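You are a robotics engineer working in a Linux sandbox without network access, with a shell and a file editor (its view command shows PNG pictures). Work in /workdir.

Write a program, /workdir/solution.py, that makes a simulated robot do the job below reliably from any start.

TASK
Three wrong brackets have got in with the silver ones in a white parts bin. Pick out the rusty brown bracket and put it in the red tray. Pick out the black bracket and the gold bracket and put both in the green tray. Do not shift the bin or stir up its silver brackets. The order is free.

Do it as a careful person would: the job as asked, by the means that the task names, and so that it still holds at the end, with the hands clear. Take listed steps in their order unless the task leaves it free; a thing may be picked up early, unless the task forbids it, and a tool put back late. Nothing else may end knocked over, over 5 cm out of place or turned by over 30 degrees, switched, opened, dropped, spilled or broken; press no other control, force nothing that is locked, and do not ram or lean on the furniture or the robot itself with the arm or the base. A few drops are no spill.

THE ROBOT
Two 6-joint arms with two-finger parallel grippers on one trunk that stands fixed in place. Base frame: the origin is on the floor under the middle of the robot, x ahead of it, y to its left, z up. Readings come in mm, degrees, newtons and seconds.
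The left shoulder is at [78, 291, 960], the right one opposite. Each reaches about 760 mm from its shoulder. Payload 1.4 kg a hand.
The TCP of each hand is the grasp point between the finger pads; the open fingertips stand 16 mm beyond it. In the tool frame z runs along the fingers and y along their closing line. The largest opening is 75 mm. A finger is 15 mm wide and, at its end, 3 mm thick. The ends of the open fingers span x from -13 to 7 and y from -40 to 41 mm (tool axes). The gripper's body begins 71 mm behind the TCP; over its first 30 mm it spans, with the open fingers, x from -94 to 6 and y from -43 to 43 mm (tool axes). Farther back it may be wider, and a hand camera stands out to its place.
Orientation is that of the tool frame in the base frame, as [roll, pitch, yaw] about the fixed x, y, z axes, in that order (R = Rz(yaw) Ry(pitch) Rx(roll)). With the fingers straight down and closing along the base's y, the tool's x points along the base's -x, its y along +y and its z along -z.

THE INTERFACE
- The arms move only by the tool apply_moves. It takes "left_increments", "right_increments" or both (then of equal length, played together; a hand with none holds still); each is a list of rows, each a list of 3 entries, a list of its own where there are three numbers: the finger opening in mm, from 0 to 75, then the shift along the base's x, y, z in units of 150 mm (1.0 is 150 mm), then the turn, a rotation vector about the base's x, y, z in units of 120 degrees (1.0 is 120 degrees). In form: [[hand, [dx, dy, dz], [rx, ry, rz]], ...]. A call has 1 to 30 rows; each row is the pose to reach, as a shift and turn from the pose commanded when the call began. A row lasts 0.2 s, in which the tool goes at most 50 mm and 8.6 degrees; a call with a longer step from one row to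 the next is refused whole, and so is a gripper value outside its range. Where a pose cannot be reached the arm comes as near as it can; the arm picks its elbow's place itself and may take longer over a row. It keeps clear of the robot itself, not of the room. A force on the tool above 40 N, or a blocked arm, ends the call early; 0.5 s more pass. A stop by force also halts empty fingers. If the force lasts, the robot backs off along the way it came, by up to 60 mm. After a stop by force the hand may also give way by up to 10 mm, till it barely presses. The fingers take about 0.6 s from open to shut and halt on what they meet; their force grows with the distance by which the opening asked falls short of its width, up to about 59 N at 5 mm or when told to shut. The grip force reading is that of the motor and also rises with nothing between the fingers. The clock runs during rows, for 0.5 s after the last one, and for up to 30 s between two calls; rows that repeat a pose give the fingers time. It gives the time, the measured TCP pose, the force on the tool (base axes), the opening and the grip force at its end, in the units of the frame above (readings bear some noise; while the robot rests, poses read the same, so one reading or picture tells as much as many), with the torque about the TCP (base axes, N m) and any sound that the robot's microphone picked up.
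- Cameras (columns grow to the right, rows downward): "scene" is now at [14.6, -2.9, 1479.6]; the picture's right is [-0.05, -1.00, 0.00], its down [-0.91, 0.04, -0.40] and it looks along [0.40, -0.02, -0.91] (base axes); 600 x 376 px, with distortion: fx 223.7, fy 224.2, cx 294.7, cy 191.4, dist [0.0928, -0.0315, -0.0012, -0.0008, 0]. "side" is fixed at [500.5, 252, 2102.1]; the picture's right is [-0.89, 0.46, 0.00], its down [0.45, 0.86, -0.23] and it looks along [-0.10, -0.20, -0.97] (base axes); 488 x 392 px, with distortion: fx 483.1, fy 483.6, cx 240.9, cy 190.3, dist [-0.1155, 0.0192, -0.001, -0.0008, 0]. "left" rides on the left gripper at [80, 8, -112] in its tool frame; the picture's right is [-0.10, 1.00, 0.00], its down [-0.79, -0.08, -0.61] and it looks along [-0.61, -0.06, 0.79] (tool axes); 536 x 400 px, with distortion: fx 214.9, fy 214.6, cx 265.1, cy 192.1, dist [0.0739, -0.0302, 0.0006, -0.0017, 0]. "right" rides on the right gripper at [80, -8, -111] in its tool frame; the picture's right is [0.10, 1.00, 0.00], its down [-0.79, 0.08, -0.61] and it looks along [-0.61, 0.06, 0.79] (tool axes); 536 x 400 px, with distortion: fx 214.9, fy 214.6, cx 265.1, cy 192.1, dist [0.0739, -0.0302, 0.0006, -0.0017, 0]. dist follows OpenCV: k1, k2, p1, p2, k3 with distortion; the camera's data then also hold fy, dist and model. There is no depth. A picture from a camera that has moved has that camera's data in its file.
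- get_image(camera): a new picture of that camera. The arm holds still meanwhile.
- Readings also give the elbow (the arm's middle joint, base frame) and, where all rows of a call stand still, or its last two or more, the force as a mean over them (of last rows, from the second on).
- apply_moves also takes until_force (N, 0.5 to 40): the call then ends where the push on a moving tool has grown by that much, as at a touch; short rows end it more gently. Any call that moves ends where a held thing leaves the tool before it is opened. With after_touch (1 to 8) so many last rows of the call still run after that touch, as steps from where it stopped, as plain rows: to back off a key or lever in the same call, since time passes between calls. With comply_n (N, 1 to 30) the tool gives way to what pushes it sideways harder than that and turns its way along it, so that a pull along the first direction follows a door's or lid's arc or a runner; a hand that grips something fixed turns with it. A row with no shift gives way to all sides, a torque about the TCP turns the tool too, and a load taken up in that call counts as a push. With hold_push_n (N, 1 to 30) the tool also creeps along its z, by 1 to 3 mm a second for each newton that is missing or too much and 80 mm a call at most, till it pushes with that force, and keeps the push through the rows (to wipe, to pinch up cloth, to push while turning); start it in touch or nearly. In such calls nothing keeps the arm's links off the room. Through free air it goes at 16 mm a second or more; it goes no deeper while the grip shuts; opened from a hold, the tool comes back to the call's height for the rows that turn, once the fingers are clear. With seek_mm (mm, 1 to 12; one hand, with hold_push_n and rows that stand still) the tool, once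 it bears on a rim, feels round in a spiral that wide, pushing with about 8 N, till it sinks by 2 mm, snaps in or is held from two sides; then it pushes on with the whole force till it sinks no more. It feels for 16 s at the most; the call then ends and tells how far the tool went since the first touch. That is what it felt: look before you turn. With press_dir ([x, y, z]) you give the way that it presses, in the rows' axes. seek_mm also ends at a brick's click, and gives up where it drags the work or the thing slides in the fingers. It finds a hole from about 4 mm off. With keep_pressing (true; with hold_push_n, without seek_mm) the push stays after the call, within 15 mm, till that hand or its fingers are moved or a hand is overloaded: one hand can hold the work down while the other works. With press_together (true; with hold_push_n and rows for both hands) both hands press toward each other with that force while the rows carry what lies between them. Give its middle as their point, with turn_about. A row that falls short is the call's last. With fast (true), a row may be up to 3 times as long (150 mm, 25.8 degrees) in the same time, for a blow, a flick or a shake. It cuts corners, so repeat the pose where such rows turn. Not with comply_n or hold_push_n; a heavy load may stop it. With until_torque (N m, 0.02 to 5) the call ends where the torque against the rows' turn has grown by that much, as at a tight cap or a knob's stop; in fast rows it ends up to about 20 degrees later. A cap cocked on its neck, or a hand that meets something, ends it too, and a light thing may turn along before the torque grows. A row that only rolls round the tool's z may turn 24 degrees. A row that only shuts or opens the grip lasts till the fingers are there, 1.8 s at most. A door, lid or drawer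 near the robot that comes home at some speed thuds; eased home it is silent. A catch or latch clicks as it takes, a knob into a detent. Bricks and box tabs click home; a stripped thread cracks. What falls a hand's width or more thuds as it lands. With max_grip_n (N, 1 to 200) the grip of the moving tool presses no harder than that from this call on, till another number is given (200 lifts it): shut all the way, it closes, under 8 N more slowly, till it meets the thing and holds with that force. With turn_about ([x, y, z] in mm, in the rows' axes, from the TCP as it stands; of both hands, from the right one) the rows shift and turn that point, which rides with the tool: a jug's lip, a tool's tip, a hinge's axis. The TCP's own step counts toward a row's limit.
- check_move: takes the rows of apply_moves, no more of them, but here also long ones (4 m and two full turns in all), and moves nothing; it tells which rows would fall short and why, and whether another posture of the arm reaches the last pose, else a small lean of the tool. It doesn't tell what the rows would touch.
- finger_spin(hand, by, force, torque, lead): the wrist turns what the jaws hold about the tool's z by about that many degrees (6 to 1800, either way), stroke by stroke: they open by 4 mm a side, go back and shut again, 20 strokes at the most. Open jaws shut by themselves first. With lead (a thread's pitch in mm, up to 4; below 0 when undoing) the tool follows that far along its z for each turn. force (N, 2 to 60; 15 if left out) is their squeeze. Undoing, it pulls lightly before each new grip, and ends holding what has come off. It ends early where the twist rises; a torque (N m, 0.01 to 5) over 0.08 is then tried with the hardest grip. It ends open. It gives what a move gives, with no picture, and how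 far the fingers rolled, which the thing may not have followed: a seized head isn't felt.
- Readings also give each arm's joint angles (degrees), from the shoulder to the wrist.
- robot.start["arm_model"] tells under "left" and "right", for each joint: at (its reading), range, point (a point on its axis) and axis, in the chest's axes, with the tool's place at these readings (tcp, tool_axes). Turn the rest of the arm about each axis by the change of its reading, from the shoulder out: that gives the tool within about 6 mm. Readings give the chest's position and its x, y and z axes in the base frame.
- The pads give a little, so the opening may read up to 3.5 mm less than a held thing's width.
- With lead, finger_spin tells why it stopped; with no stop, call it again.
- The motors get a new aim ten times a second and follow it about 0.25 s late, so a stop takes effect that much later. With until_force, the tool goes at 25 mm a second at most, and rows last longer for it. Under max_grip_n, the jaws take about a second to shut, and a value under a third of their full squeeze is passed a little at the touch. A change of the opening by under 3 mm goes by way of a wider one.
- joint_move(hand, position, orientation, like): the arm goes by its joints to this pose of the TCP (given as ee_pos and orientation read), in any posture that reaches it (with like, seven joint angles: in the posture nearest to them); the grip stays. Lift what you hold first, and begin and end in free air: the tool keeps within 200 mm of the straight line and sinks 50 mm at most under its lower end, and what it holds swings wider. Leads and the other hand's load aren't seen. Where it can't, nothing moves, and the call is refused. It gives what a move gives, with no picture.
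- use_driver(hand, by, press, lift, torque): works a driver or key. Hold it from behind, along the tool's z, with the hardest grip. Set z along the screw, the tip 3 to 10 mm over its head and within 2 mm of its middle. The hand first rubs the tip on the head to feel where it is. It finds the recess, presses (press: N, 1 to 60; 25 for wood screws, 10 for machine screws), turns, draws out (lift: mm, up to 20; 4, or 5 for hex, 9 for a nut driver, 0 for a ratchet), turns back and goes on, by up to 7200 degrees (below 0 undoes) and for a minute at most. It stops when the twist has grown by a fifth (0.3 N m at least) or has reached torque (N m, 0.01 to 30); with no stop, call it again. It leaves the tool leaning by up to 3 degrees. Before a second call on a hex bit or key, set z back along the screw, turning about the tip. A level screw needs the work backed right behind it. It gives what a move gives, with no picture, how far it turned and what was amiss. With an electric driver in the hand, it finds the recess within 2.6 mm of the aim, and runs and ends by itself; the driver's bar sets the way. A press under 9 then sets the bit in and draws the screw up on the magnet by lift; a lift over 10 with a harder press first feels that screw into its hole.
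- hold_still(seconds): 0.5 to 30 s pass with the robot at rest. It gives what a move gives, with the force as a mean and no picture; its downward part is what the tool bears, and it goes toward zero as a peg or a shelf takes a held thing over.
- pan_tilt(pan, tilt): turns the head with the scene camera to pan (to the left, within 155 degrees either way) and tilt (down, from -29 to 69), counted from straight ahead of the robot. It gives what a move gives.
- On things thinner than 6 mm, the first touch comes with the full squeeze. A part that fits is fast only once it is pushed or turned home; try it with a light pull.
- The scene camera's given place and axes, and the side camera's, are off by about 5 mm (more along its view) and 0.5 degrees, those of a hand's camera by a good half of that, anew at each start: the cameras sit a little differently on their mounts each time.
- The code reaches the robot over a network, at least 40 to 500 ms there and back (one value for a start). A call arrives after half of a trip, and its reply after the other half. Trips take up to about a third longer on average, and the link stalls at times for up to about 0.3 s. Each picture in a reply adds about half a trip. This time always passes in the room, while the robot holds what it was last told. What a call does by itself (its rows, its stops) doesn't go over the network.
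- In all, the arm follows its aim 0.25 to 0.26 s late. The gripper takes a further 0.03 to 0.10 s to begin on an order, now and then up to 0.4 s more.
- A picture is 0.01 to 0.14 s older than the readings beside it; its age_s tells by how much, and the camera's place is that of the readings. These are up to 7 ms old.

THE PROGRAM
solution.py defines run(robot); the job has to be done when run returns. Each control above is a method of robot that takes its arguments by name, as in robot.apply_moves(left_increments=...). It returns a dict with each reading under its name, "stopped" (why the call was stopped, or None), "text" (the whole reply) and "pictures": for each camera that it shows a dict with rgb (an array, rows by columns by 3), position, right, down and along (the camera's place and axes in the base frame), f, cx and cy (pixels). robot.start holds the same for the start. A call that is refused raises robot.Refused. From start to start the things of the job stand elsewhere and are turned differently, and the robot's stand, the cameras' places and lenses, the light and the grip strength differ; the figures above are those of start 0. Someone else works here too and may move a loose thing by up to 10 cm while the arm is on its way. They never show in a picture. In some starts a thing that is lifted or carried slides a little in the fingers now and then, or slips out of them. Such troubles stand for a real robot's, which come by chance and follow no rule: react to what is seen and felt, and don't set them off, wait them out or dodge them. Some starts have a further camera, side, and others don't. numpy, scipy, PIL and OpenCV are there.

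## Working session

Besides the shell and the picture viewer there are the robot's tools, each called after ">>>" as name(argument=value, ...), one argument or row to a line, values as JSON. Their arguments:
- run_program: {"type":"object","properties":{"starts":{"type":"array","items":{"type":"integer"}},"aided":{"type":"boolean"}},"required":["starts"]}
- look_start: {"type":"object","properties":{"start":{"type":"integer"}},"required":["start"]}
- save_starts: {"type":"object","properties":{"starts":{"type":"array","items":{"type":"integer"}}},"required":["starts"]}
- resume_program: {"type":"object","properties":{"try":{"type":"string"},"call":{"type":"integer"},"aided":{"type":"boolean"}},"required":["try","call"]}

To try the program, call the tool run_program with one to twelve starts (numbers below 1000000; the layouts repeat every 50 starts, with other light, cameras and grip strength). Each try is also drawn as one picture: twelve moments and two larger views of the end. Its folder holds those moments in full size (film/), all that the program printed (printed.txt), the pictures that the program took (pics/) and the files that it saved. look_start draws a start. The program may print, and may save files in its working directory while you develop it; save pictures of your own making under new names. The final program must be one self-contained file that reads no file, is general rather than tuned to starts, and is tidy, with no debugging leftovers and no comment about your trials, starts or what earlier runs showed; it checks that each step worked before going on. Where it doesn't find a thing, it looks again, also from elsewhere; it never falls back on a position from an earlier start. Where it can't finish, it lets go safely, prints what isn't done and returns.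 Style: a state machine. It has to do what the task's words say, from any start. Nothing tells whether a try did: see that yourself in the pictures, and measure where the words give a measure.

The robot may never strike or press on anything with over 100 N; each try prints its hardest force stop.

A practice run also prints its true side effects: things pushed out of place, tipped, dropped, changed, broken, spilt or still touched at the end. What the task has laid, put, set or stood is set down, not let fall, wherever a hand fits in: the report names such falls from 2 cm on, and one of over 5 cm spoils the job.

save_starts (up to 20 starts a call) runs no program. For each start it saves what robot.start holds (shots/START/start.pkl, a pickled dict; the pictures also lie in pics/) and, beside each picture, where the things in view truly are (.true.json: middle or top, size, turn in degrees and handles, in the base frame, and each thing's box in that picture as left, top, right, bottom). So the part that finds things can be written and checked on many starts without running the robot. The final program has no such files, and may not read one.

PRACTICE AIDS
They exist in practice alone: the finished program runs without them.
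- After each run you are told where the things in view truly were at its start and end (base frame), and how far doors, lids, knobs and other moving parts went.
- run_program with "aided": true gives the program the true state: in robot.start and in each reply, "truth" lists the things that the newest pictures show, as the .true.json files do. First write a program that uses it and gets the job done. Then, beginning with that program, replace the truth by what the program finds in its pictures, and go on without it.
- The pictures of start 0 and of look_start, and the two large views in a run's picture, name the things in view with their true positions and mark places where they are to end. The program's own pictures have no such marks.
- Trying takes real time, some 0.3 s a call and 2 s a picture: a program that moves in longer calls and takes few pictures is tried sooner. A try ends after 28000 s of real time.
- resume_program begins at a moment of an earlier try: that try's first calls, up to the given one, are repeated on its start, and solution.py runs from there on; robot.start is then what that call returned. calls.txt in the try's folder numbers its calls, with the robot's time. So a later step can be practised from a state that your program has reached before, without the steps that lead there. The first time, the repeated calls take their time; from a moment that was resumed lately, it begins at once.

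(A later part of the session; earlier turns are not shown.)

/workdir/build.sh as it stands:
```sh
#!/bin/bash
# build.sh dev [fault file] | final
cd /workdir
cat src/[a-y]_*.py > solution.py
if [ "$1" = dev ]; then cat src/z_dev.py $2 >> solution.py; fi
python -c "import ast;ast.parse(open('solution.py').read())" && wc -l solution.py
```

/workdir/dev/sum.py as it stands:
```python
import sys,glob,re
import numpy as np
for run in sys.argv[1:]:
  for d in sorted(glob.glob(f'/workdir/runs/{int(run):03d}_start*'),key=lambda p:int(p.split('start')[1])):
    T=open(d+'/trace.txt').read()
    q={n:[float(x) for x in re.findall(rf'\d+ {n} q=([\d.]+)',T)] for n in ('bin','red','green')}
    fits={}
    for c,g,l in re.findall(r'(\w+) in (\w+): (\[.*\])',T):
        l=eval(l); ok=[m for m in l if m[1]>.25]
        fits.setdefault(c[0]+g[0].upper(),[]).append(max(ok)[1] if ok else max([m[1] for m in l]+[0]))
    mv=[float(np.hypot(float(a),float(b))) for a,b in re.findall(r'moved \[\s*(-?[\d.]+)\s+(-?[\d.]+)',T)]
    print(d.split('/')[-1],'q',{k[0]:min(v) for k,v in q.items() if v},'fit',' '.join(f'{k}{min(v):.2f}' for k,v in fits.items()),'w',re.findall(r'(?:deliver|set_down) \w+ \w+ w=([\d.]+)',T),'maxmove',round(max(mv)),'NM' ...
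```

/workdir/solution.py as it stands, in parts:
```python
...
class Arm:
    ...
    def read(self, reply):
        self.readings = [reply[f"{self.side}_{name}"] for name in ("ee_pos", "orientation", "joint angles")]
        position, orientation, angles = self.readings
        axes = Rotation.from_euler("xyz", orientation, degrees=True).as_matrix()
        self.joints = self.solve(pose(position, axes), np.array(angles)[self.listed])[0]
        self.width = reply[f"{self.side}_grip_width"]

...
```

>>> run_program(
  starts=[329,330,331,332,333,334,335,336,337,338,339],
  aided=false,
)

```text
start 329: the program ran to its end; ended at 195 s after 84 calls; force stops 0; side effects: none; picture: runs/046_start329/film.png
truly, at the start (base frame, mm): black bracket middle [426.0, 20.0, 824.0], turned 0.0 degrees; pass tray middle [478.0, 270.0, 794.0], turned 98.0 degrees; yellow zinc bracket middle [426.0, -7.0, 824.0], turned 0.0 degrees; rusty bracket middle [426.0, 47.0, 824.0], turned 0.0 degrees; reject tray middle [392.0, -160.0, 794.0], turned 70.0 degrees; steel bracket middle [474.0, -19.0, 826.0], turned -13.0 degrees; steel bracket middle [474.0, 57.0, 824.0], turned -179.0 degrees; steel bracket middle [475.0, 12.0, 827.0], turned 165.0 degrees; steel bracket middle [492.0, 3.0, 831.0], turned 85.0 degrees; steel bracket middle [478.0, 41.0, 824.0], turned 177.0 degrees; white parts bin middle [450.0, 20.0, 813.0], turned -90.0 degrees; steel bracket middle [485.0, 26.0, 826.0], turned -93.0 degrees; steel bracket middle [621.0, 274.0, 784.0], turned -26.0 degrees; steel bracket middle [621.0, 340.0, 783.0], turned 8.0 degrees; steel bracket middle [675.0, 200.0, 784.0], turned -85.0 degrees
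truly, at the end (base frame, mm): black bracket middle [476.0, 291.0, 788.0], turned 13.0 degrees; pass tray middle [478.0, 270.0, 794.0], turned 98.0 degrees; yellow zinc bracket middle [483.0, 250.0, 788.0], turned 8.0 degrees; rusty bracket middle [395.0, -160.0, 788.0], turned 23.0 degrees; reject tray middle [392.0, -160.0, 794.0], turned 70.0 degrees; steel bracket middle [474.0, 57.0, 824.0], turned -179.0 degrees; steel bracket middle [474.0, -19.0, 826.0], turned -13.0 degrees; steel bracket middle [621.0, 340.0, 783.0], turned 8.0 degrees; steel bracket middle [621.0, 274.0, 784.0], turned -26.0 degrees; steel bracket middle [473.0, -2.0, 829.0], turned 153.0 degrees; steel bracket middle [477.0, 41.0, 824.0], turned 177.0 degrees; steel bracket middle [472.0, 1.0, 829.0], turned 153.0 degrees; steel bracket middle [467.0, 12.0, 824.0], turned 118.0 degrees; steel bracket middle [492.0, 3.0, 831.0], turned 86.0 degrees; steel bracket middle [475.0, 12.0, 827.0], turned 165.0 degrees; white parts bin middle [450.0, 20.0, 813.0], turned -90.0 degrees
truly, parts that move: right cupboard left door turns from 0 (shut) to 100 (open) degrees: 0 at the start, 0 to 0 on the way, 0 at the end; lamp button slides from 0 (shut) to 2 (open) mm: -0 at the start, -0 to -0 on the way, -0 at the end
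85 calls; {'survey': 1, 'approach': 3, 'grasp': 3, 'deliver': 3}

start 330: the program ran to its end; ended at 169 s after 79 calls; force stops 0; side effects: none; picture: runs/046_start330/film.png
truly, at the start (base frame, mm): black bracket middle [426.0, 20.0, 824.0], turned 0.0 degrees; pass tray middle [386.0, 165.0, 794.0], turned -67.0 degrees; yellow zinc bracket middle [426.0, -7.0, 824.0], turned 0.0 degrees; rusty bracket middle [426.0, 47.0, 824.0], turned 0.0 degrees; reject tray middle [393.0, -242.0, 794.0], turned 100.0 degrees; steel bracket middle [474.0, 57.0, 824.0], turned -179.0 degrees; steel bracket middle [478.0, 41.0, 824.0], turned 177.0 degrees; white parts bin middle [450.0, 20.0, 813.0], turned -90.0 degrees; steel bracket middle [467.0, 12.0, 824.0], turned 117.0 degrees; steel bracket middle [475.0, 12.0, 827.0], turned 165.0 degrees; steel bracket middle [485.0, 26.0, 826.0], turned -93.0 degrees; steel bracket middle [472.0, 1.0, 829.0], turned 153.0 degrees; steel bracket middle [473.0, -2.0, 829.0], turned 153.0 degrees; steel bracket middle [474.0, -19.0, 826.0], turned -13.0 degrees; steel bracket middle [492.0, 3.0, 831.0], turned 85.0 degrees; steel bracket middle [621.0, 274.0, 784.0], turned -26.0 degrees
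truly, at the end (base frame, mm): black bracket middle [396.0, 145.0, 788.0], turned -23.0 degrees; pass tray middle [386.0, 165.0, 794.0], turned -67.0 degrees; yellow zinc bracket middle [379.0, 185.0, 788.0], turned 27.0 degrees; rusty bracket middle [394.0, -242.0, 788.0], turned 10.0 degrees; reject tray middle [393.0, -242.0, 794.0], turned 100.0 degrees; steel bracket middle [474.0, 57.0, 824.0], turned -179.0 degrees; steel bracket middle [621.0, 340.0, 783.0], turned 8.0 degrees; steel bracket middle [474.0, -19.0, 826.0], turned -13.0 degrees; steel bracket middle [478.0, 41.0, 824.0], turned 177.0 degrees; steel bracket middle [477.0, -18.0, 824.0], turned -11.0 degrees; steel bracket middle [621.0, 274.0, 784.0], turned -26.0 degrees; steel bracket middle [473.0, -2.0, 829.0], turned 153.0 degrees; steel bracket middle [472.0, 1.0, 829.0], turned 153.0 degrees; white parts bin middle [450.0, 20.0, 813.0], turned -90.0 degrees; steel bracket middle [485.0, 26.0, 826.0], turned -93.0 degrees; steel bracket middle [467.0, 12.0, 824.0], turned 118.0 degrees
truly, parts that move: lamp button slides from 0 (shut) to 2 (open) mm: -0 at the start, -0 to -0 on the way, -0 at the end
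80 calls; {'survey': 1, 'approach': 3, 'grasp': 3, 'deliver': 3}

start 331: the program ran to its end; ended at 182 s after 82 calls; force stops 0; side effects: none; picture: runs/046_start331/film.png
truly, at the start (base frame, mm): black bracket middle [426.0, 20.0, 824.0], turned 0.0 degrees; pass tray middle [512.0, 217.0, 794.0], turned -52.0 degrees; yellow zinc bracket middle [426.0, -7.0, 824.0], turned 0.0 degrees; rusty bracket middle [426.0, 47.0, 824.0], turned 0.0 degrees; reject tray middle [380.0, -209.0, 794.0], turned -64.0 degrees; steel bracket middle [474.0, 57.0, 824.0], turned -179.0 degrees; steel bracket middle [478.0, 41.0, 824.0], turned 177.0 degrees; white parts bin middle [450.0, 20.0, 813.0], turned -90.0 degrees; steel bracket middle [467.0, 12.0, 824.0], turned 117.0 degrees; steel bracket middle [475.0, 12.0, 827.0], turned 165.0 degrees; steel bracket middle [485.0, 26.0, 826.0], turned -93.0 degrees; steel bracket middle [472.0, 1.0, 829.0], turned 153.0 degrees; steel bracket middle [474.0, -19.0, 826.0], turned -13.0 degrees; steel bracket middle [473.0, -2.0, 829.0], turned 153.0 degrees; steel bracket middle [492.0, 3.0, 831.0], turned 85.0 degrees; steel bracket middle [621.0, 274.0, 784.0], turned -26.0 degrees
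truly, at the end (base frame, mm): black bracket middle [502.0, 235.0, 788.0], turned 39.0 degrees; pass tray middle [512.0, 217.0, 794.0], turned -52.0 degrees; yellow zinc bracket middle [526.0, 203.0, 788.0], turned 36.0 degrees; rusty bracket middle [382.0, -209.0, 788.0], turned 15.0 degrees; reject tray middle [380.0, -209.0, 794.0], turned -64.0 degrees; steel bracket middle [474.0, 57.0, 824.0], turned -179.0 degrees; steel bracket middle [621.0, 340.0, 783.0], turned 8.0 degrees; steel bracket middle [621.0, 274.0, 784.0], turned -26.0 degrees; steel bracket middle [478.0, 41.0, 824.0], turned 177.0 degrees; steel bracket middle [474.0, -19.0, 826.0], turned -13.0 degrees; white parts bin middle [450.0, 20.0, 813.0], turned -90.0 degrees; steel bracket middle [473.0, -2.0, 829.0], turned 153.0 degrees; steel bracket middle [485.0, 26.0, 826.0], turned -93.0 degrees; steel bracket middle [472.0, 0.0, 829.0], turned 153.0 degrees; steel bracket middle [467.0, 11.0, 824.0], turned 118.0 degrees; pocket tray middle [632.0, 480.0, 784.0], turned -90.0 degrees
truly, parts that move: lamp button slides from 0 (shut) to 2 (open) mm: -0 at the start, -0 to -0 on the way, -0 at the end
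83 calls; {'survey': 1, 'approach': 3, 'grasp': 3, 'deliver': 3}

start 332: the program ran to its end; ended at 207 s after 89 calls; force stops 0; side effects: none; picture: runs/046_start332/film.png
truly, at the start (base frame, mm): black bracket middle [426.0, -30.0, 824.0], turned 0.0 degrees; pass tray middle [507.0, 190.0, 794.0], turned 115.0 degrees; yellow zinc bracket middle [426.0, -57.0, 824.0], turned 0.0 degrees; rusty bracket middle [426.0, -3.0, 824.0], turned 0.0 degrees; reject tray middle [370.0, -204.0, 794.0], turned 108.0 degrees; steel bracket middle [474.0, -69.0, 826.0], turned -13.0 degrees; steel bracket middle [473.0, -52.0, 829.0], turned 153.0 degrees; steel bracket middle [472.0, -49.0, 829.0], turned 153.0 degrees; steel bracket middle [467.0, -38.0, 824.0], turned 117.0 degrees; steel bracket middle [475.0, -38.0, 827.0], turned 165.0 degrees; white parts bin middle [450.0, -30.0, 813.0], turned -90.0 degrees; steel bracket middle [474.0, 7.0, 824.0], turned -179.0 degrees; steel bracket middle [492.0, -47.0, 831.0], turned 85.0 degrees; steel bracket middle [485.0, -24.0, 826.0], turned -93.0 degrees; steel bracket middle [478.0, -9.0, 824.0], turned 177.0 degrees; steel bracket middle [621.0, 224.0, 784.0], turned -26.0 degrees
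truly, at the end (base frame, mm): black bracket middle [500.0, 212.0, 788.0], turned 35.0 degrees; pass tray middle [507.0, 190.0, 794.0], turned 115.0 degrees; yellow zinc bracket middle [517.0, 172.0, 788.0], turned 14.0 degrees; rusty bracket middle [372.0, -206.0, 788.0], turned 16.0 degrees; reject tray middle [370.0, -204.0, 794.0], turned 108.0 degrees; steel bracket middle [474.0, -69.0, 826.0], turned -13.0 degrees; steel bracket middle [477.0, -68.0, 824.0], turned -11.0 degrees; steel bracket middle [473.0, -52.0, 829.0], turned 153.0 degrees; steel bracket middle [472.0, -49.0, 829.0], turned 153.0 degrees; steel bracket middle [621.0, 290.0, 783.0], turned 8.0 degrees; steel bracket middle [467.0, -38.0, 824.0], turned 118.0 degrees; steel bracket middle [492.0, -47.0, 831.0], turned 86.0 degrees; steel bracket middle [475.0, -38.0, 827.0], turned 165.0 degrees; white parts bin middle [450.0, -30.0, 813.0], turned -90.0 degrees; steel bracket middle [621.0, 224.0, 784.0], turned -26.0 degrees; steel bracket middle [474.0, 7.0, 824.0], turned -179.0 degrees
truly, parts that move: lamp button slides from 0 (shut) to 2 (open) mm: -0 at the start, -0 to -0 on the way, -0 at the end
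90 calls; {'survey': 1, 'approach': 3, 'grasp': 3, 'deliver': 3}

start 333: the program ran to its end; ended at 191 s after 83 calls; force stops 0; side effects: none; picture: runs/046_start333/film.png
truly, at the start (base frame, mm): black bracket middle [376.0, 20.0, 824.0], turned 0.0 degrees; pass tray middle [431.0, 298.0, 794.0], turned 38.0 degrees; yellow zinc bracket middle [376.0, -7.0, 824.0], turned 0.0 degrees; rusty bracket middle [376.0, 47.0, 824.0], turned 0.0 degrees; reject tray middle [489.0, -203.0, 794.0], turned 1.0 degrees; steel bracket middle [424.0, -19.0, 826.0], turned -13.0 degrees; steel bracket middle [423.0, -2.0, 829.0], turned 153.0 degrees; steel bracket middle [422.0, 1.0, 829.0], turned 153.0 degrees; steel bracket middle [417.0, 12.0, 824.0], turned 117.0 degrees; steel bracket middle [425.0, 12.0, 827.0], turned 165.0 degrees; white parts bin middle [400.0, 20.0, 813.0], turned -90.0 degrees; steel bracket middle [442.0, 3.0, 831.0], turned 85.0 degrees; steel bracket middle [424.0, 57.0, 824.0], turned -179.0 degrees; steel bracket middle [428.0, 41.0, 824.0], turned 177.0 degrees; steel bracket middle [435.0, 26.0, 826.0], turned -93.0 degrees; steel bracket middle [571.0, 274.0, 784.0], turned -26.0 degrees
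truly, at the end (base frame, mm): black bracket middle [414.0, 281.0, 788.0], turned -66.0 degrees; pass tray middle [431.0, 298.0, 794.0], turned 38.0 degrees; yellow zinc bracket middle [450.0, 311.0, 788.0], turned -44.0 degrees; rusty bracket middle [491.0, -202.0, 789.0], turned 14.0 degrees; reject tray middle [489.0, -203.0, 794.0], turned 1.0 degrees; steel bracket middle [571.0, 340.0, 783.0], turned 8.0 degrees; steel bracket middle [424.0, 57.0, 824.0], turned -179.0 degrees; steel bracket middle [571.0, 274.0, 784.0], turned -26.0 degrees; steel bracket middle [428.0, 41.0, 824.0], turned 177.0 degrees; steel bracket middle [424.0, -19.0, 826.0], turned -13.0 degrees; pocket tray middle [582.0, 480.0, 784.0], turned -90.0 degrees; steel bracket middle [435.0, 26.0, 826.0], turned -93.0 degrees; steel bracket middle [423.0, -2.0, 829.0], turned 153.0 degrees; white parts bin middle [400.0, 20.0, 813.0], turned -90.0 degrees; steel bracket middle [422.0, 1.0, 829.0], turned 153.0 degrees; task lamp middle [646.0, -438.0, 982.0], turned -90.0 degrees
truly, parts that move: lamp button slides from 0 (shut) to 2 (open) mm: -0 at the start, -0 to -0 on the way, -0 at the end
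84 calls; {'survey': 1, 'approach': 3, 'grasp': 3, 'deliver': 3}

start 334: the program ran to its end; ended at 171 s after 82 calls; force stops 0; side effects: none; picture: runs/046_start334/film.png
truly, at the start (base frame, mm): black bracket middle [476.0, -30.0, 824.0], turned 0.0 degrees; pass tray middle [522.0, 152.0, 794.0], turned -146.0 degrees; yellow zinc bracket middle [476.0, -57.0, 824.0], turned 0.0 degrees; rusty bracket middle [476.0, -3.0, 824.0], turned 0.0 degrees; reject tray middle [496.0, -262.0, 794.0], turned -62.0 degrees; steel bracket middle [524.0, 7.0, 824.0], turned -179.0 degrees; white parts bin middle [500.0, -30.0, 813.0], turned -90.0 degrees; steel bracket middle [528.0, -9.0, 824.0], turned 177.0 degrees; steel bracket middle [517.0, -38.0, 824.0], turned 117.0 degrees; steel bracket middle [525.0, -38.0, 827.0], turned 165.0 degrees; steel bracket middle [522.0, -49.0, 829.0], turned 153.0 degrees; steel bracket middle [523.0, -52.0, 829.0], turned 153.0 degrees; steel bracket middle [535.0, -24.0, 826.0], turned -93.0 degrees; steel bracket middle [524.0, -69.0, 826.0], turned -13.0 degrees; steel bracket middle [542.0, -47.0, 831.0], turned 85.0 degrees
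truly, at the end (base frame, mm): black bracket middle [504.0, 138.0, 788.0], turned -69.0 degrees; pass tray middle [522.0, 152.0, 794.0], turned -146.0 degrees; yellow zinc bracket middle [540.0, 162.0, 788.0], turned -44.0 degrees; rusty bracket middle [496.0, -264.0, 788.0], turned 3.0 degrees; reject tray middle [496.0, -262.0, 794.0], turned -62.0 degrees; steel bracket middle [524.0, -69.0, 826.0], turned -13.0 degrees; steel bracket middle [523.0, -52.0, 829.0], turned 153.0 degrees; steel bracket middle [522.0, -49.0, 829.0], turned 153.0 degrees; steel bracket middle [517.0, -38.0, 824.0], turned 118.0 degrees; steel bracket middle [525.0, -38.0, 827.0], turned 165.0 degrees; steel bracket middle [542.0, -47.0, 831.0], turned 86.0 degrees; white parts bin middle [500.0, -30.0, 813.0], turned -90.0 degrees
truly, parts that move: lamp button slides from 0 (shut) to 2 (open) mm: -0 at the start, -0 to -0 on the way, -0 at the end
83 calls; {'survey': 1, 'approach': 3, 'grasp': 3, 'deliver': 3}

start 335: the program ran to its end; ended at 178 s after 83 calls; force stops 0; side effects: none; picture: runs/046_start335/film.png
truly, at the start (base frame, mm): black bracket middle [426.0, 70.0, 824.0], turned 0.0 degrees; pass tray middle [384.0, 214.0, 794.0], turned -107.0 degrees; yellow zinc bracket middle [426.0, 43.0, 824.0], turned 0.0 degrees; rusty bracket middle [426.0, 97.0, 824.0], turned 0.0 degrees; reject tray middle [428.0, -143.0, 794.0], turned 91.0 degrees; steel bracket middle [474.0, 107.0, 824.0], turned -179.0 degrees; steel bracket middle [478.0, 91.0, 824.0], turned 177.0 degrees; white parts bin middle [450.0, 70.0, 813.0], turned -90.0 degrees; steel bracket middle [467.0, 62.0, 824.0], turned 117.0 degrees; steel bracket middle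 [475.0, 62.0, 827.0], turned 165.0 degrees; steel bracket middle [472.0, 51.0, 829.0], turned 153.0 degrees; steel bracket middle [473.0, 48.0, 829.0], turned 153.0 degrees; steel bracket middle [485.0, 76.0, 826.0], turned -93.0 degrees; steel bracket middle [474.0, 31.0, 826.0], turned -13.0 degrees; steel bracket middle [492.0, 53.0, 831.0], turned 85.0 degrees; steel bracket middle [621.0, 324.0, 784.0], turned -26.0 degrees
truly, at the end (base frame, mm): black bracket middle [389.0, 233.0, 788.0], turned -11.0 degrees; pass tray middle [384.0, 214.0, 794.0], turned -107.0 degrees; yellow zinc bracket middle [382.0, 195.0, 788.0], turned -17.0 degrees; rusty bracket middle [430.0, -143.0, 788.0], turned 22.0 degrees; reject tray middle [428.0, -143.0, 794.0], turned 91.0 degrees; steel bracket middle [474.0, 107.0, 824.0], turned -179.0 degrees; steel bracket middle [478.0, 91.0, 824.0], turned 177.0 degrees; white parts bin middle [450.0, 70.0, 813.0], turned -90.0 degrees; steel bracket middle [485.0, 76.0, 826.0], turned -93.0 degrees; steel bracket middle [621.0, 390.0, 783.0], turned 8.0 degrees; steel bracket middle [467.0, 62.0, 824.0], turned 118.0 degrees; steel bracket middle [475.0, 62.0, 827.0], turned 165.0 degrees; steel bracket middle [621.0, 324.0, 784.0], turned -26.0 degrees; steel bracket middle [472.0, 51.0, 829.0], turned 153.0 degrees; steel bracket middle [473.0, 48.0, 829.0], turned 153.0 degrees; steel bracket middle [492.0, 53.0, 831.0], turned 86.0 degrees
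truly, parts that move: lamp button slides from 0 (shut) to 2 (open) mm: -0 at the start, -0 to -0 on the way, -0 at the end
84 calls; {'survey': 1, 'approach': 3, 'grasp': 3, 'deliver': 3}

start 336: the program ran to its end; ended at 157 s after 79 calls; force stops 0; side effects: none; picture: runs/046_start336/film.png
truly, at the start (base frame, mm): black bracket middle [426.0, 20.0, 824.0], turned 0.0 degrees; pass tray middle [507.0, 235.0, 794.0], turned 94.0 degrees; yellow zinc bracket middle [426.0, -7.0, 824.0], turned 0.0 degrees; rusty bracket middle [426.0, 47.0, 824.0], turned 0.0 degrees; reject tray middle [392.0, -241.0, 794.0], turned -171.0 degrees; steel bracket middle [474.0, 57.0, 824.0], turned -179.0 degrees; steel bracket middle [478.0, 41.0, 824.0], turned 177.0 degrees; white parts bin middle [450.0, 20.0, 813.0], turned -90.0 degrees; steel bracket middle [475.0, 12.0, 827.0], turned 165.0 degrees; steel bracket middle [485.0, 26.0, 826.0], turned -93.0 degrees; steel bracket middle [472.0, 1.0, 829.0], turned 153.0 degrees; steel bracket middle [473.0, -2.0, 829.0], turned 153.0 degrees; steel bracket middle [474.0, -19.0, 826.0], turned -13.0 degrees; steel bracket middle [492.0, 3.0, 831.0], turned 85.0 degrees; steel bracket middle [621.0, 274.0, 784.0], turned -26.0 degrees; steel bracket middle [675.0, 200.0, 784.0], turned -85.0 degrees
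truly, at the end (base frame, mm): black bracket middle [511.0, 214.0, 789.0], turned -9.0 degrees; pass tray middle [507.0, 235.0, 794.0], turned 94.0 degrees; yellow zinc bracket middle [508.0, 257.0, 788.0], turned 12.0 degrees; rusty bracket middle [393.0, -240.0, 788.0], turned 8.0 degrees; reject tray middle [392.0, -241.0, 794.0], turned -171.0 degrees; steel bracket middle [474.0, 57.0, 824.0], turned -179.0 degrees; steel bracket middle [621.0, 340.0, 783.0], turned 8.0 degrees; steel bracket middle [474.0, -19.0, 826.0], turned -13.0 degrees; steel bracket middle [621.0, 274.0, 784.0], turned -26.0 degrees; steel bracket middle [478.0, 41.0, 824.0], turned 177.0 degrees; steel bracket middle [473.0, -2.0, 829.0], turned 153.0 degrees; steel bracket middle [472.0, 1.0, 829.0], turned 153.0 degrees; white parts bin middle [450.0, 20.0, 813.0], turned -90.0 degrees; steel bracket middle [467.0, 12.0, 824.0], turned 118.0 degrees; steel bracket middle [485.0, 26.0, 826.0], turned -93.0 degrees; steel bracket middle [492.0, 3.0, 831.0], turned 86.0 degrees
truly, parts that move: lamp button slides from 0 (shut) to 2 (open) mm: -0 at the start, -0 to -0 on the way, -0 at the end
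80 calls; {'survey': 1, 'approach': 3, 'grasp': 3, 'deliver': 3}

start 337: the program ran to its end; ended at 171 s after 84 calls; force stops 0; side effects: none; picture: runs/046_start337/film.png
truly, at the start (base frame, mm): black bracket middle [376.0, 20.0, 824.0], turned 0.0 degrees; pass tray middle [385.0, 279.0, 794.0], turned 30.0 degrees; yellow zinc bracket middle [376.0, -7.0, 824.0], turned 0.0 degrees; rusty bracket middle [376.0, 47.0, 824.0], turned 0.0 degrees; reject tray middle [305.0, -116.0, 794.0], turned 155.0 degrees; steel bracket middle [424.0, 57.0, 824.0], turned -179.0 degrees; steel bracket middle [428.0, 41.0, 824.0], turned 177.0 degrees; steel bracket middle [424.0, -19.0, 826.0], turned -13.0 degrees; steel bracket middle [423.0, -2.0, 829.0], turned 153.0 degrees; steel bracket middle [422.0, 1.0, 829.0], turned 153.0 degrees; steel bracket middle [427.0, -18.0, 824.0], turned -11.0 degrees; steel bracket middle [417.0, 12.0, 824.0], turned 117.0 degrees; steel bracket middle [435.0, 26.0, 826.0], turned -93.0 degrees; steel bracket middle [425.0, 12.0, 827.0], turned 165.0 degrees; white parts bin middle [400.0, 20.0, 813.0], turned -90.0 degrees; steel bracket middle [442.0, 3.0, 831.0], turned 85.0 degrees
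truly, at the end (base frame, mm): black bracket middle [402.0, 289.0, 788.0], turned -61.0 degrees; pass tray middle [385.0, 279.0, 794.0], turned 30.0 degrees; yellow zinc bracket middle [366.0, 268.0, 788.0], turned -67.0 degrees; rusty bracket middle [306.0, -114.0, 788.0], turned 52.0 degrees; reject tray middle [305.0, -116.0, 794.0], turned 155.0 degrees; steel bracket middle [571.0, 340.0, 783.0], turned 8.0 degrees; steel bracket middle [571.0, 274.0, 784.0], turned -26.0 degrees; steel bracket middle [424.0, 57.0, 824.0], turned -179.0 degrees; pocket tray middle [582.0, 480.0, 784.0], turned -90.0 degrees; steel bracket middle [424.0, -19.0, 826.0], turned -13.0 degrees; steel bracket middle [428.0, 41.0, 824.0], turned 177.0 degrees; steel bracket middle [423.0, -2.0, 829.0], turned 153.0 degrees; steel bracket middle [422.0, 1.0, 829.0], turned 153.0 degrees; steel bracket middle [435.0, 26.0, 826.0], turned -93.0 degrees; task lamp middle [646.0, -438.0, 982.0], turned -90.0 degrees; white parts bin middle [400.0, 20.0, 813.0], turned -90.0 degrees
truly, parts that move: lamp button slides from 0 (shut) to 2 (open) mm: -0 at the start, -0 to -0 on the way, -0 at the end
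85 calls; {'survey': 1, 'approach': 3, 'grasp': 3, 'deliver': 3}

start 338: the program ran to its end; ended at 168 s after 81 calls; force stops 0; side effects: none; picture: runs/046_start338/film.png
truly, at the start (base frame, mm): black bracket middle [376.0, -30.0, 824.0], turned 0.0 degrees; pass tray middle [453.0, 127.0, 794.0], turned 52.0 degrees; yellow zinc bracket middle [376.0, -57.0, 824.0], turned 0.0 degrees; rusty bracket middle [376.0, -3.0, 824.0], turned 0.0 degrees; reject tray middle [495.0, -192.0, 794.0], turned -105.0 degrees; steel bracket middle [424.0, -69.0, 826.0], turned -13.0 degrees; steel bracket middle [423.0, -52.0, 829.0], turned 153.0 degrees; steel bracket middle [422.0, -49.0, 829.0], turned 153.0 degrees; steel bracket middle [417.0, -38.0, 824.0], turned 117.0 degrees; steel bracket middle [425.0, -38.0, 827.0], turned 165.0 degrees; steel bracket middle [442.0, -47.0, 831.0], turned 85.0 degrees; white parts bin middle [400.0, -30.0, 813.0], turned -90.0 degrees; steel bracket middle [435.0, -24.0, 826.0], turned -93.0 degrees; steel bracket middle [428.0, -9.0, 824.0], turned 177.0 degrees; steel bracket middle [424.0, 7.0, 824.0], turned -179.0 degrees; steel bracket middle [571.0, 224.0, 784.0], turned -26.0 degrees
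truly, at the end (base frame, mm): black bracket middle [465.0, 144.0, 788.0], turned -34.0 degrees; pass tray middle [453.0, 127.0, 794.0], turned 52.0 degrees; yellow zinc bracket middle [442.0, 108.0, 788.0], turned -42.0 degrees; rusty bracket middle [495.0, -191.0, 788.0], turned 14.0 degrees; reject tray middle [495.0, -192.0, 794.0], turned -105.0 degrees; steel bracket middle [571.0, 290.0, 783.0], turned 8.0 degrees; steel bracket middle [424.0, -69.0, 826.0], turned -13.0 degrees; steel bracket middle [571.0, 224.0, 784.0], turned -26.0 degrees; pocket tray middle [582.0, 430.0, 784.0], turned -90.0 degrees; steel bracket middle [423.0, -52.0, 829.0], turned 153.0 degrees; steel bracket middle [422.0, -49.0, 829.0], turned 153.0 degrees; steel bracket middle [442.0, -47.0, 831.0], turned 86.0 degrees; steel bracket middle [417.0, -38.0, 824.0], turned 118.0 degrees; steel bracket middle [425.0, -38.0, 827.0], turned 165.0 degrees; steel bracket middle [424.0, 7.0, 824.0], turned -179.0 degrees; white parts bin middle [400.0, -30.0, 813.0], turned -90.0 degrees
truly, parts that move: lamp button slides from 0 (shut) to 2 (open) mm: -0 at the start, -0 to -0 on the way, -0 at the end
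82 calls; {'survey': 1, 'approach': 3, 'grasp': 3, 'deliver': 3}

start 339: the program ran to its end; ended at 182 s after 83 calls; force stops 0; side effects: none; picture: runs/046_start339/film.png
truly, at the start (base frame, mm): black bracket middle [315.0, -287.0, 824.0], turned -45.0 degrees; pass tray middle [429.0, -90.0, 794.0], turned 68.0 degrees; yellow zinc bracket middle [296.0, -306.0, 824.0], turned -45.0 degrees; rusty bracket middle [335.0, -268.0, 824.0], turned -45.0 degrees; reject tray middle [209.0, -499.0, 794.0], turned -16.0 degrees; steel bracket middle [322.0, -349.0, 826.0], turned -58.0 degrees; steel bracket middle [333.0, -336.0, 829.0], turned 108.0 degrees; steel bracket middle [335.0, -334.0, 829.0], turned 108.0 degrees; steel bracket middle [339.0, -322.0, 824.0], turned 72.0 degrees; steel bracket middle [345.0, -327.0, 827.0], turned 120.0 degrees; steel bracket middle [350.0, -346.0, 831.0], turned 40.0 degrees; steel bracket middle [362.0, -324.0, 826.0], turned -138.0 degrees; steel bracket middle [367.0, -309.0, 824.0], turned 132.0 degrees; white parts bin middle [332.0, -304.0, 813.0], turned -135.0 degrees; steel bracket middle [376.0, -295.0, 824.0], turned 136.0 degrees; cable tie middle [431.0, -612.0, 782.0], turned 95.0 degrees
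truly, at the end (base frame, mm): black bracket middle [423.0, -110.0, 788.0], turned -31.0 degrees; pass tray middle [429.0, -90.0, 794.0], turned 68.0 degrees; yellow zinc bracket middle [441.0, -71.0, 789.0], turned -10.0 degrees; rusty bracket middle [210.0, -501.0, 788.0], turned -96.0 degrees; reject tray middle [209.0, -499.0, 794.0], turned -16.0 degrees; steel bracket middle [322.0, -349.0, 826.0], turned -58.0 degrees; steel bracket middle [325.0, -350.0, 824.0], turned -56.0 degrees; steel bracket middle [333.0, -336.0, 829.0], turned 108.0 degrees; steel bracket middle [334.0, -334.0, 829.0], turned 108.0 degrees; steel bracket middle [350.0, -346.0, 831.0], turned 41.0 degrees; steel bracket middle [345.0, -327.0, 827.0], turned 120.0 degrees; steel bracket middle [339.0, -322.0, 824.0], turned 73.0 degrees; steel bracket middle [361.0, -324.0, 826.0], turned -138.0 degrees; white parts bin middle [332.0, -304.0, 813.0], turned -135.0 degrees; steel bracket middle [366.0, -309.0, 824.0], turned 132.0 degrees; steel bracket middle [376.0, -295.0, 824.0], turned 136.0 degrees
truly, parts that move: lamp button slides from 0 (shut) to 2 (open) mm: -0 at the start, -0 to -0 on the way, -0 at the end
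84 calls; {'survey': 1, 'approach': 3, 'grasp': 3, 'deliver': 3}
```

```bash
cd /workdir; export OMP_NUM_THREADS=1; python dev/sum.py 46; grep -h "black in bin" runs/045_start323/trace.txt runs/045_start321/trace.txt runs/045_start317/trace.txt| cut -c1-200;  grep -h "rusty in bin" runs/045_start327/trace.txt | cut -c1-200; df -h /workdir | tail -1
```

```text
046_start329 q {'b': 0.78, 'r': 0.92, 'g': 0.91} fit gB0.71 bB0.44 rB0.64 rR0.81 gG0.97 bG0.83 w ['13.8', '13.8', '13.2', '13.2', '13.2', '13.2'] maxmove 13 NM 0 steerF 0 !! 0 snd 0
046_start330 q {'b': 0.77, 'r': 0.95, 'g': 0.83} fit gB0.68 bB0.63 rB0.60 rR0.79 gG0.92 bG0.80 w ['13.8', '13.8', '13.4', '13.4', '13.6', '13.6'] maxmove 14 NM 0 steerF 0 !! 0 snd 0
046_start331 q {'b': 0.76, 'r': 0.94, 'g': 0.79} fit gB0.67 bB0.63 rB0.61 rR0.75 gG0.85 bG0.74 w ['13.5', '13.4', '13.4', '13.4', '13.3', '13.2'] maxmove 10 NM 0 steerF 0 !! 0 snd 0
046_start332 q {'b': 0.78, 'r': 0.92, 'g': 0.88} fit gB0.74 bB0.65 rB0.57 rR0.75 gG0.77 bG0.79 w ['13.7', '13.6', '13.5', '13.5', '13.5', '13.5'] maxmove 10 NM 0 steerF 0 !! 0 snd 0
046_start333 q {'b': 0.77, 'r': 0.92, 'g': 0.9} fit gB0.71 bB0.67 rB0.61 rR0.78 gG0.93 bG0.80 w ['13.6', '13.6', '13.3', '13.2', '13.4', '13.3'] maxmove 22 NM 0 steerF 0 !! 0 snd 0
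046_start334 q {'b': 0.73, 'r': 0.95, 'g': 0.72} fit gB0.48 bB0.55 rB0.63 rR0.77 gG0.81 bG0.83 w ['13.4', '13.4', '13.8', '13.8', '13.3', '13.3'] maxmove 35 NM 0 steerF 0 !! 0 snd 0
046_start335 q {'b': 0.71, 'r': 0.91, 'g': 0.73} fit gB0.74 bB0.66 rB0.56 rR0.86 gG0.88 bG0.73 w ['13.5', '13.5', '13.2', '13.2', '13.4', '13.4'] maxmove 8 NM 0 steerF 0 !! 0 snd 0
046_start336 q {'b': 0.78, 'r': 0.96, 'g': 0.85} fit gB0.68 bB0.65 rB0.61 rR0.85 gG0.96 bG0.83 w ['13.5', '13.5', '13.6', '13.5', '13.3', '13.3'] maxmove 14 NM 0 steerF 0 !! 0 snd 0
046_start337 q {'b': 0.78, 'r': 0.84, 'g': 0.86} fit gB0.68 bB0.68 rB0.61 rR0.83 gG0.96 bG0.78 w ['13.5', '13.5', '13.5', '13.5', '13.7', '13.7'] maxmove 7 NM 0 steerF 0 !! 0 snd 0
046_start338 q {'b': 0.8, 'r': 0.86, 'g': 0.76} fit gB0.70 bB0.00 rB0.67 rR0.85 gG0.95 bG0.79 w ['13.5', '13.4', '13.5', '13.5', '13.6', '13.6'] maxmove 13 NM 0 steerF 0 !! 0 snd 0
046_start339 q {'b': 0.75, 'r': 0.87, 'g': 0.89} fit gB0.71 bB0.67 rB0.59 rR0.61 gG0.87 bG0.84 w ['13.5', '13.5', '13.6', '13.5', '13.3', '13.3'] maxmove 13 NM 0 steerF 0 !! 0 snd 0
      black in bin: []
      black in bin: [(779, 0.76, [-22.8, -0.2, -21.5], 0, 1.0), (836, 0.84, [-24.2, -0.2, -21.5], 0, 1.0)]
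      black in bin: [(773, 0.75, [-22.8, -0.2, -21.5], 0, 1.0), (823, 0.81, [-24.2, -0.2, -21.5], 0, 1.0)]
      black in bin: [(731, 0.68, [-24.2, -0.2, -21.5], 0, 1.0), (589, 0.69, [-16.0, -0.2, -21.9], 0, 0.9)]
      black in bin: [(570, 0.52, [-21.2, -0.2, -21.5], -4, 1.0), (688, 0.66, [-24.2, -0.2, -21.5], -2, 1.0)]
      black in bin: [(237, 0.26, [-23.5, -0.2, -21.5], 0, 1.0), (114, 0.23, [-16.8, -1.8, -19.0], -44, 0.0)]
      black in bin: [(266, 0.29, [-23.5, 0.5, -21.5], 2, 1.0), (132, 0.14, [-16.8, -1.0, -21.5], 158, 1.0)]
      black in bin: [(814, 0.84, [-24.2, -0.2, -21.5], 0, 1.0), (809, 0.85, [-24.2, -0.2, -21.5], 0, 1.0)]
      black in bin: [(735, 0.68, [-25.0, -0.2, -21.5], 0, 1.0), (679, 0.65, [-27.2, -0.2, -21.5], -2, 1.0), (48, 0.06, [33.5, 18.5, -21.5], -162, 1.0)]
      black in bin: [(697, 0.68, [-22.0, -0.2, -21.5], 0, 1.0), (772, 0.77, [-24.2, -0.2, -21.5], 0, 1.0)]
      black in bin: [(655, 0.67, [-24.2, 0.5, -21.5], 0, 1.0), (456, 0.41, [-28.0, 0.5, -21.5], 0, 1.0), (250, 0.2, [-14.5, -1.8, -21.5], 156, 1.0)]
      black in bin: [(438, 0.45, [-24.2, 0.5, -21.5], 2, 1.0), (215, 0.17, [-17.5, -1.0, -21.5], 156, 1.0), (164, 0.1, [-31.0, 1.2, -21.5], 158, 1.0)]
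      black in bin: [(602, 0.54, [-24.2, -0.2, -21.5], 2, 1.0), (538, 0.75, [-16.0, -0.2, -21.9], 0, 0.9)]
      rusty in bin: [(764, 0.72, [-23.5, 26.8, -21.5], -2, 1.0), (735, 0.72, [-25.0, 26.8, -21.5], -2, 1.0)]
      rusty in bin: [(206, 0.35, [-8.5, 27.5, -21.9], 2, 0.9)]
/dev/vda        252G   13G   70G  15% /
```

```bash
cd /workdir; ./build.sh final; cmp solution.py final_43.py.txt && echo same-as-run-043; awk 'length>120' solution.py | wc -l; python - <<'E'
import ast,re,collections
src=open('solution.py').read(); t=ast.parse(src)
names=set()
for n in ast.walk(t):
    if isinstance(n,(ast.FunctionDef,ast.ClassDef)): names.add(n.name)
    if isinstance(n,ast.Name) and isinstance(n.ctx,ast.Store): names.add(n.id)
    if isinstance(n,ast.Attribute) and isinstance(n.ctx,ast.Store): names.add(n.attr)
    if isinstance(n,ast.alias): names.add(n.asname or n.name)
    if isinstance(n,ast.arg): names.add(n.arg)
loads=collections.Counter()
for n in ast.walk(t):
    if isinstance(n,ast.Name) and isinstance(n.ctx,ast.Load): loads[n.id]+=1
    if isinstance(n,ast.Attribute) and isinstance(n.ctx,ast.Load): loads[n.attr]+=1
print('never read:',sorted(n for n in names if not loads[n]))
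E
grep -n -i "trial\|start [0-9]\|debug\|todo\|earlier run\|truth\|open(\|pickle" solution.py
```

```text
1378 solution.py
same-as-run-043
0
never read: ['_', '__init__']
328:def sweep_outline(view, image, frame, outline, trials, contrast):
331:    pixels, image = view.pixels(carry(frame @ twist(trials), points)), cv2.GaussianBlur(image, (0, 0), 1)
658:    trials = np.zeros((1, 6))
661:        trials = grid(shifts, shifts, (-12, 0, 12) if tilt > 1 else (0,), (0,), (0,), range(-9, 10, 3))
663:        merits = sweep_outline(view, image, start, (points[::2], directions[::2], steps[::2]), trials, 25)
664:        trials = trials[np.argsort(-merits)[:5]]
665:    fits = [fit_outlines([(view, image, outline)], lambda x: start @ twist(x), spread, (6, 4, 3, 2), 20, trial)
666:            for trial in trials]
```

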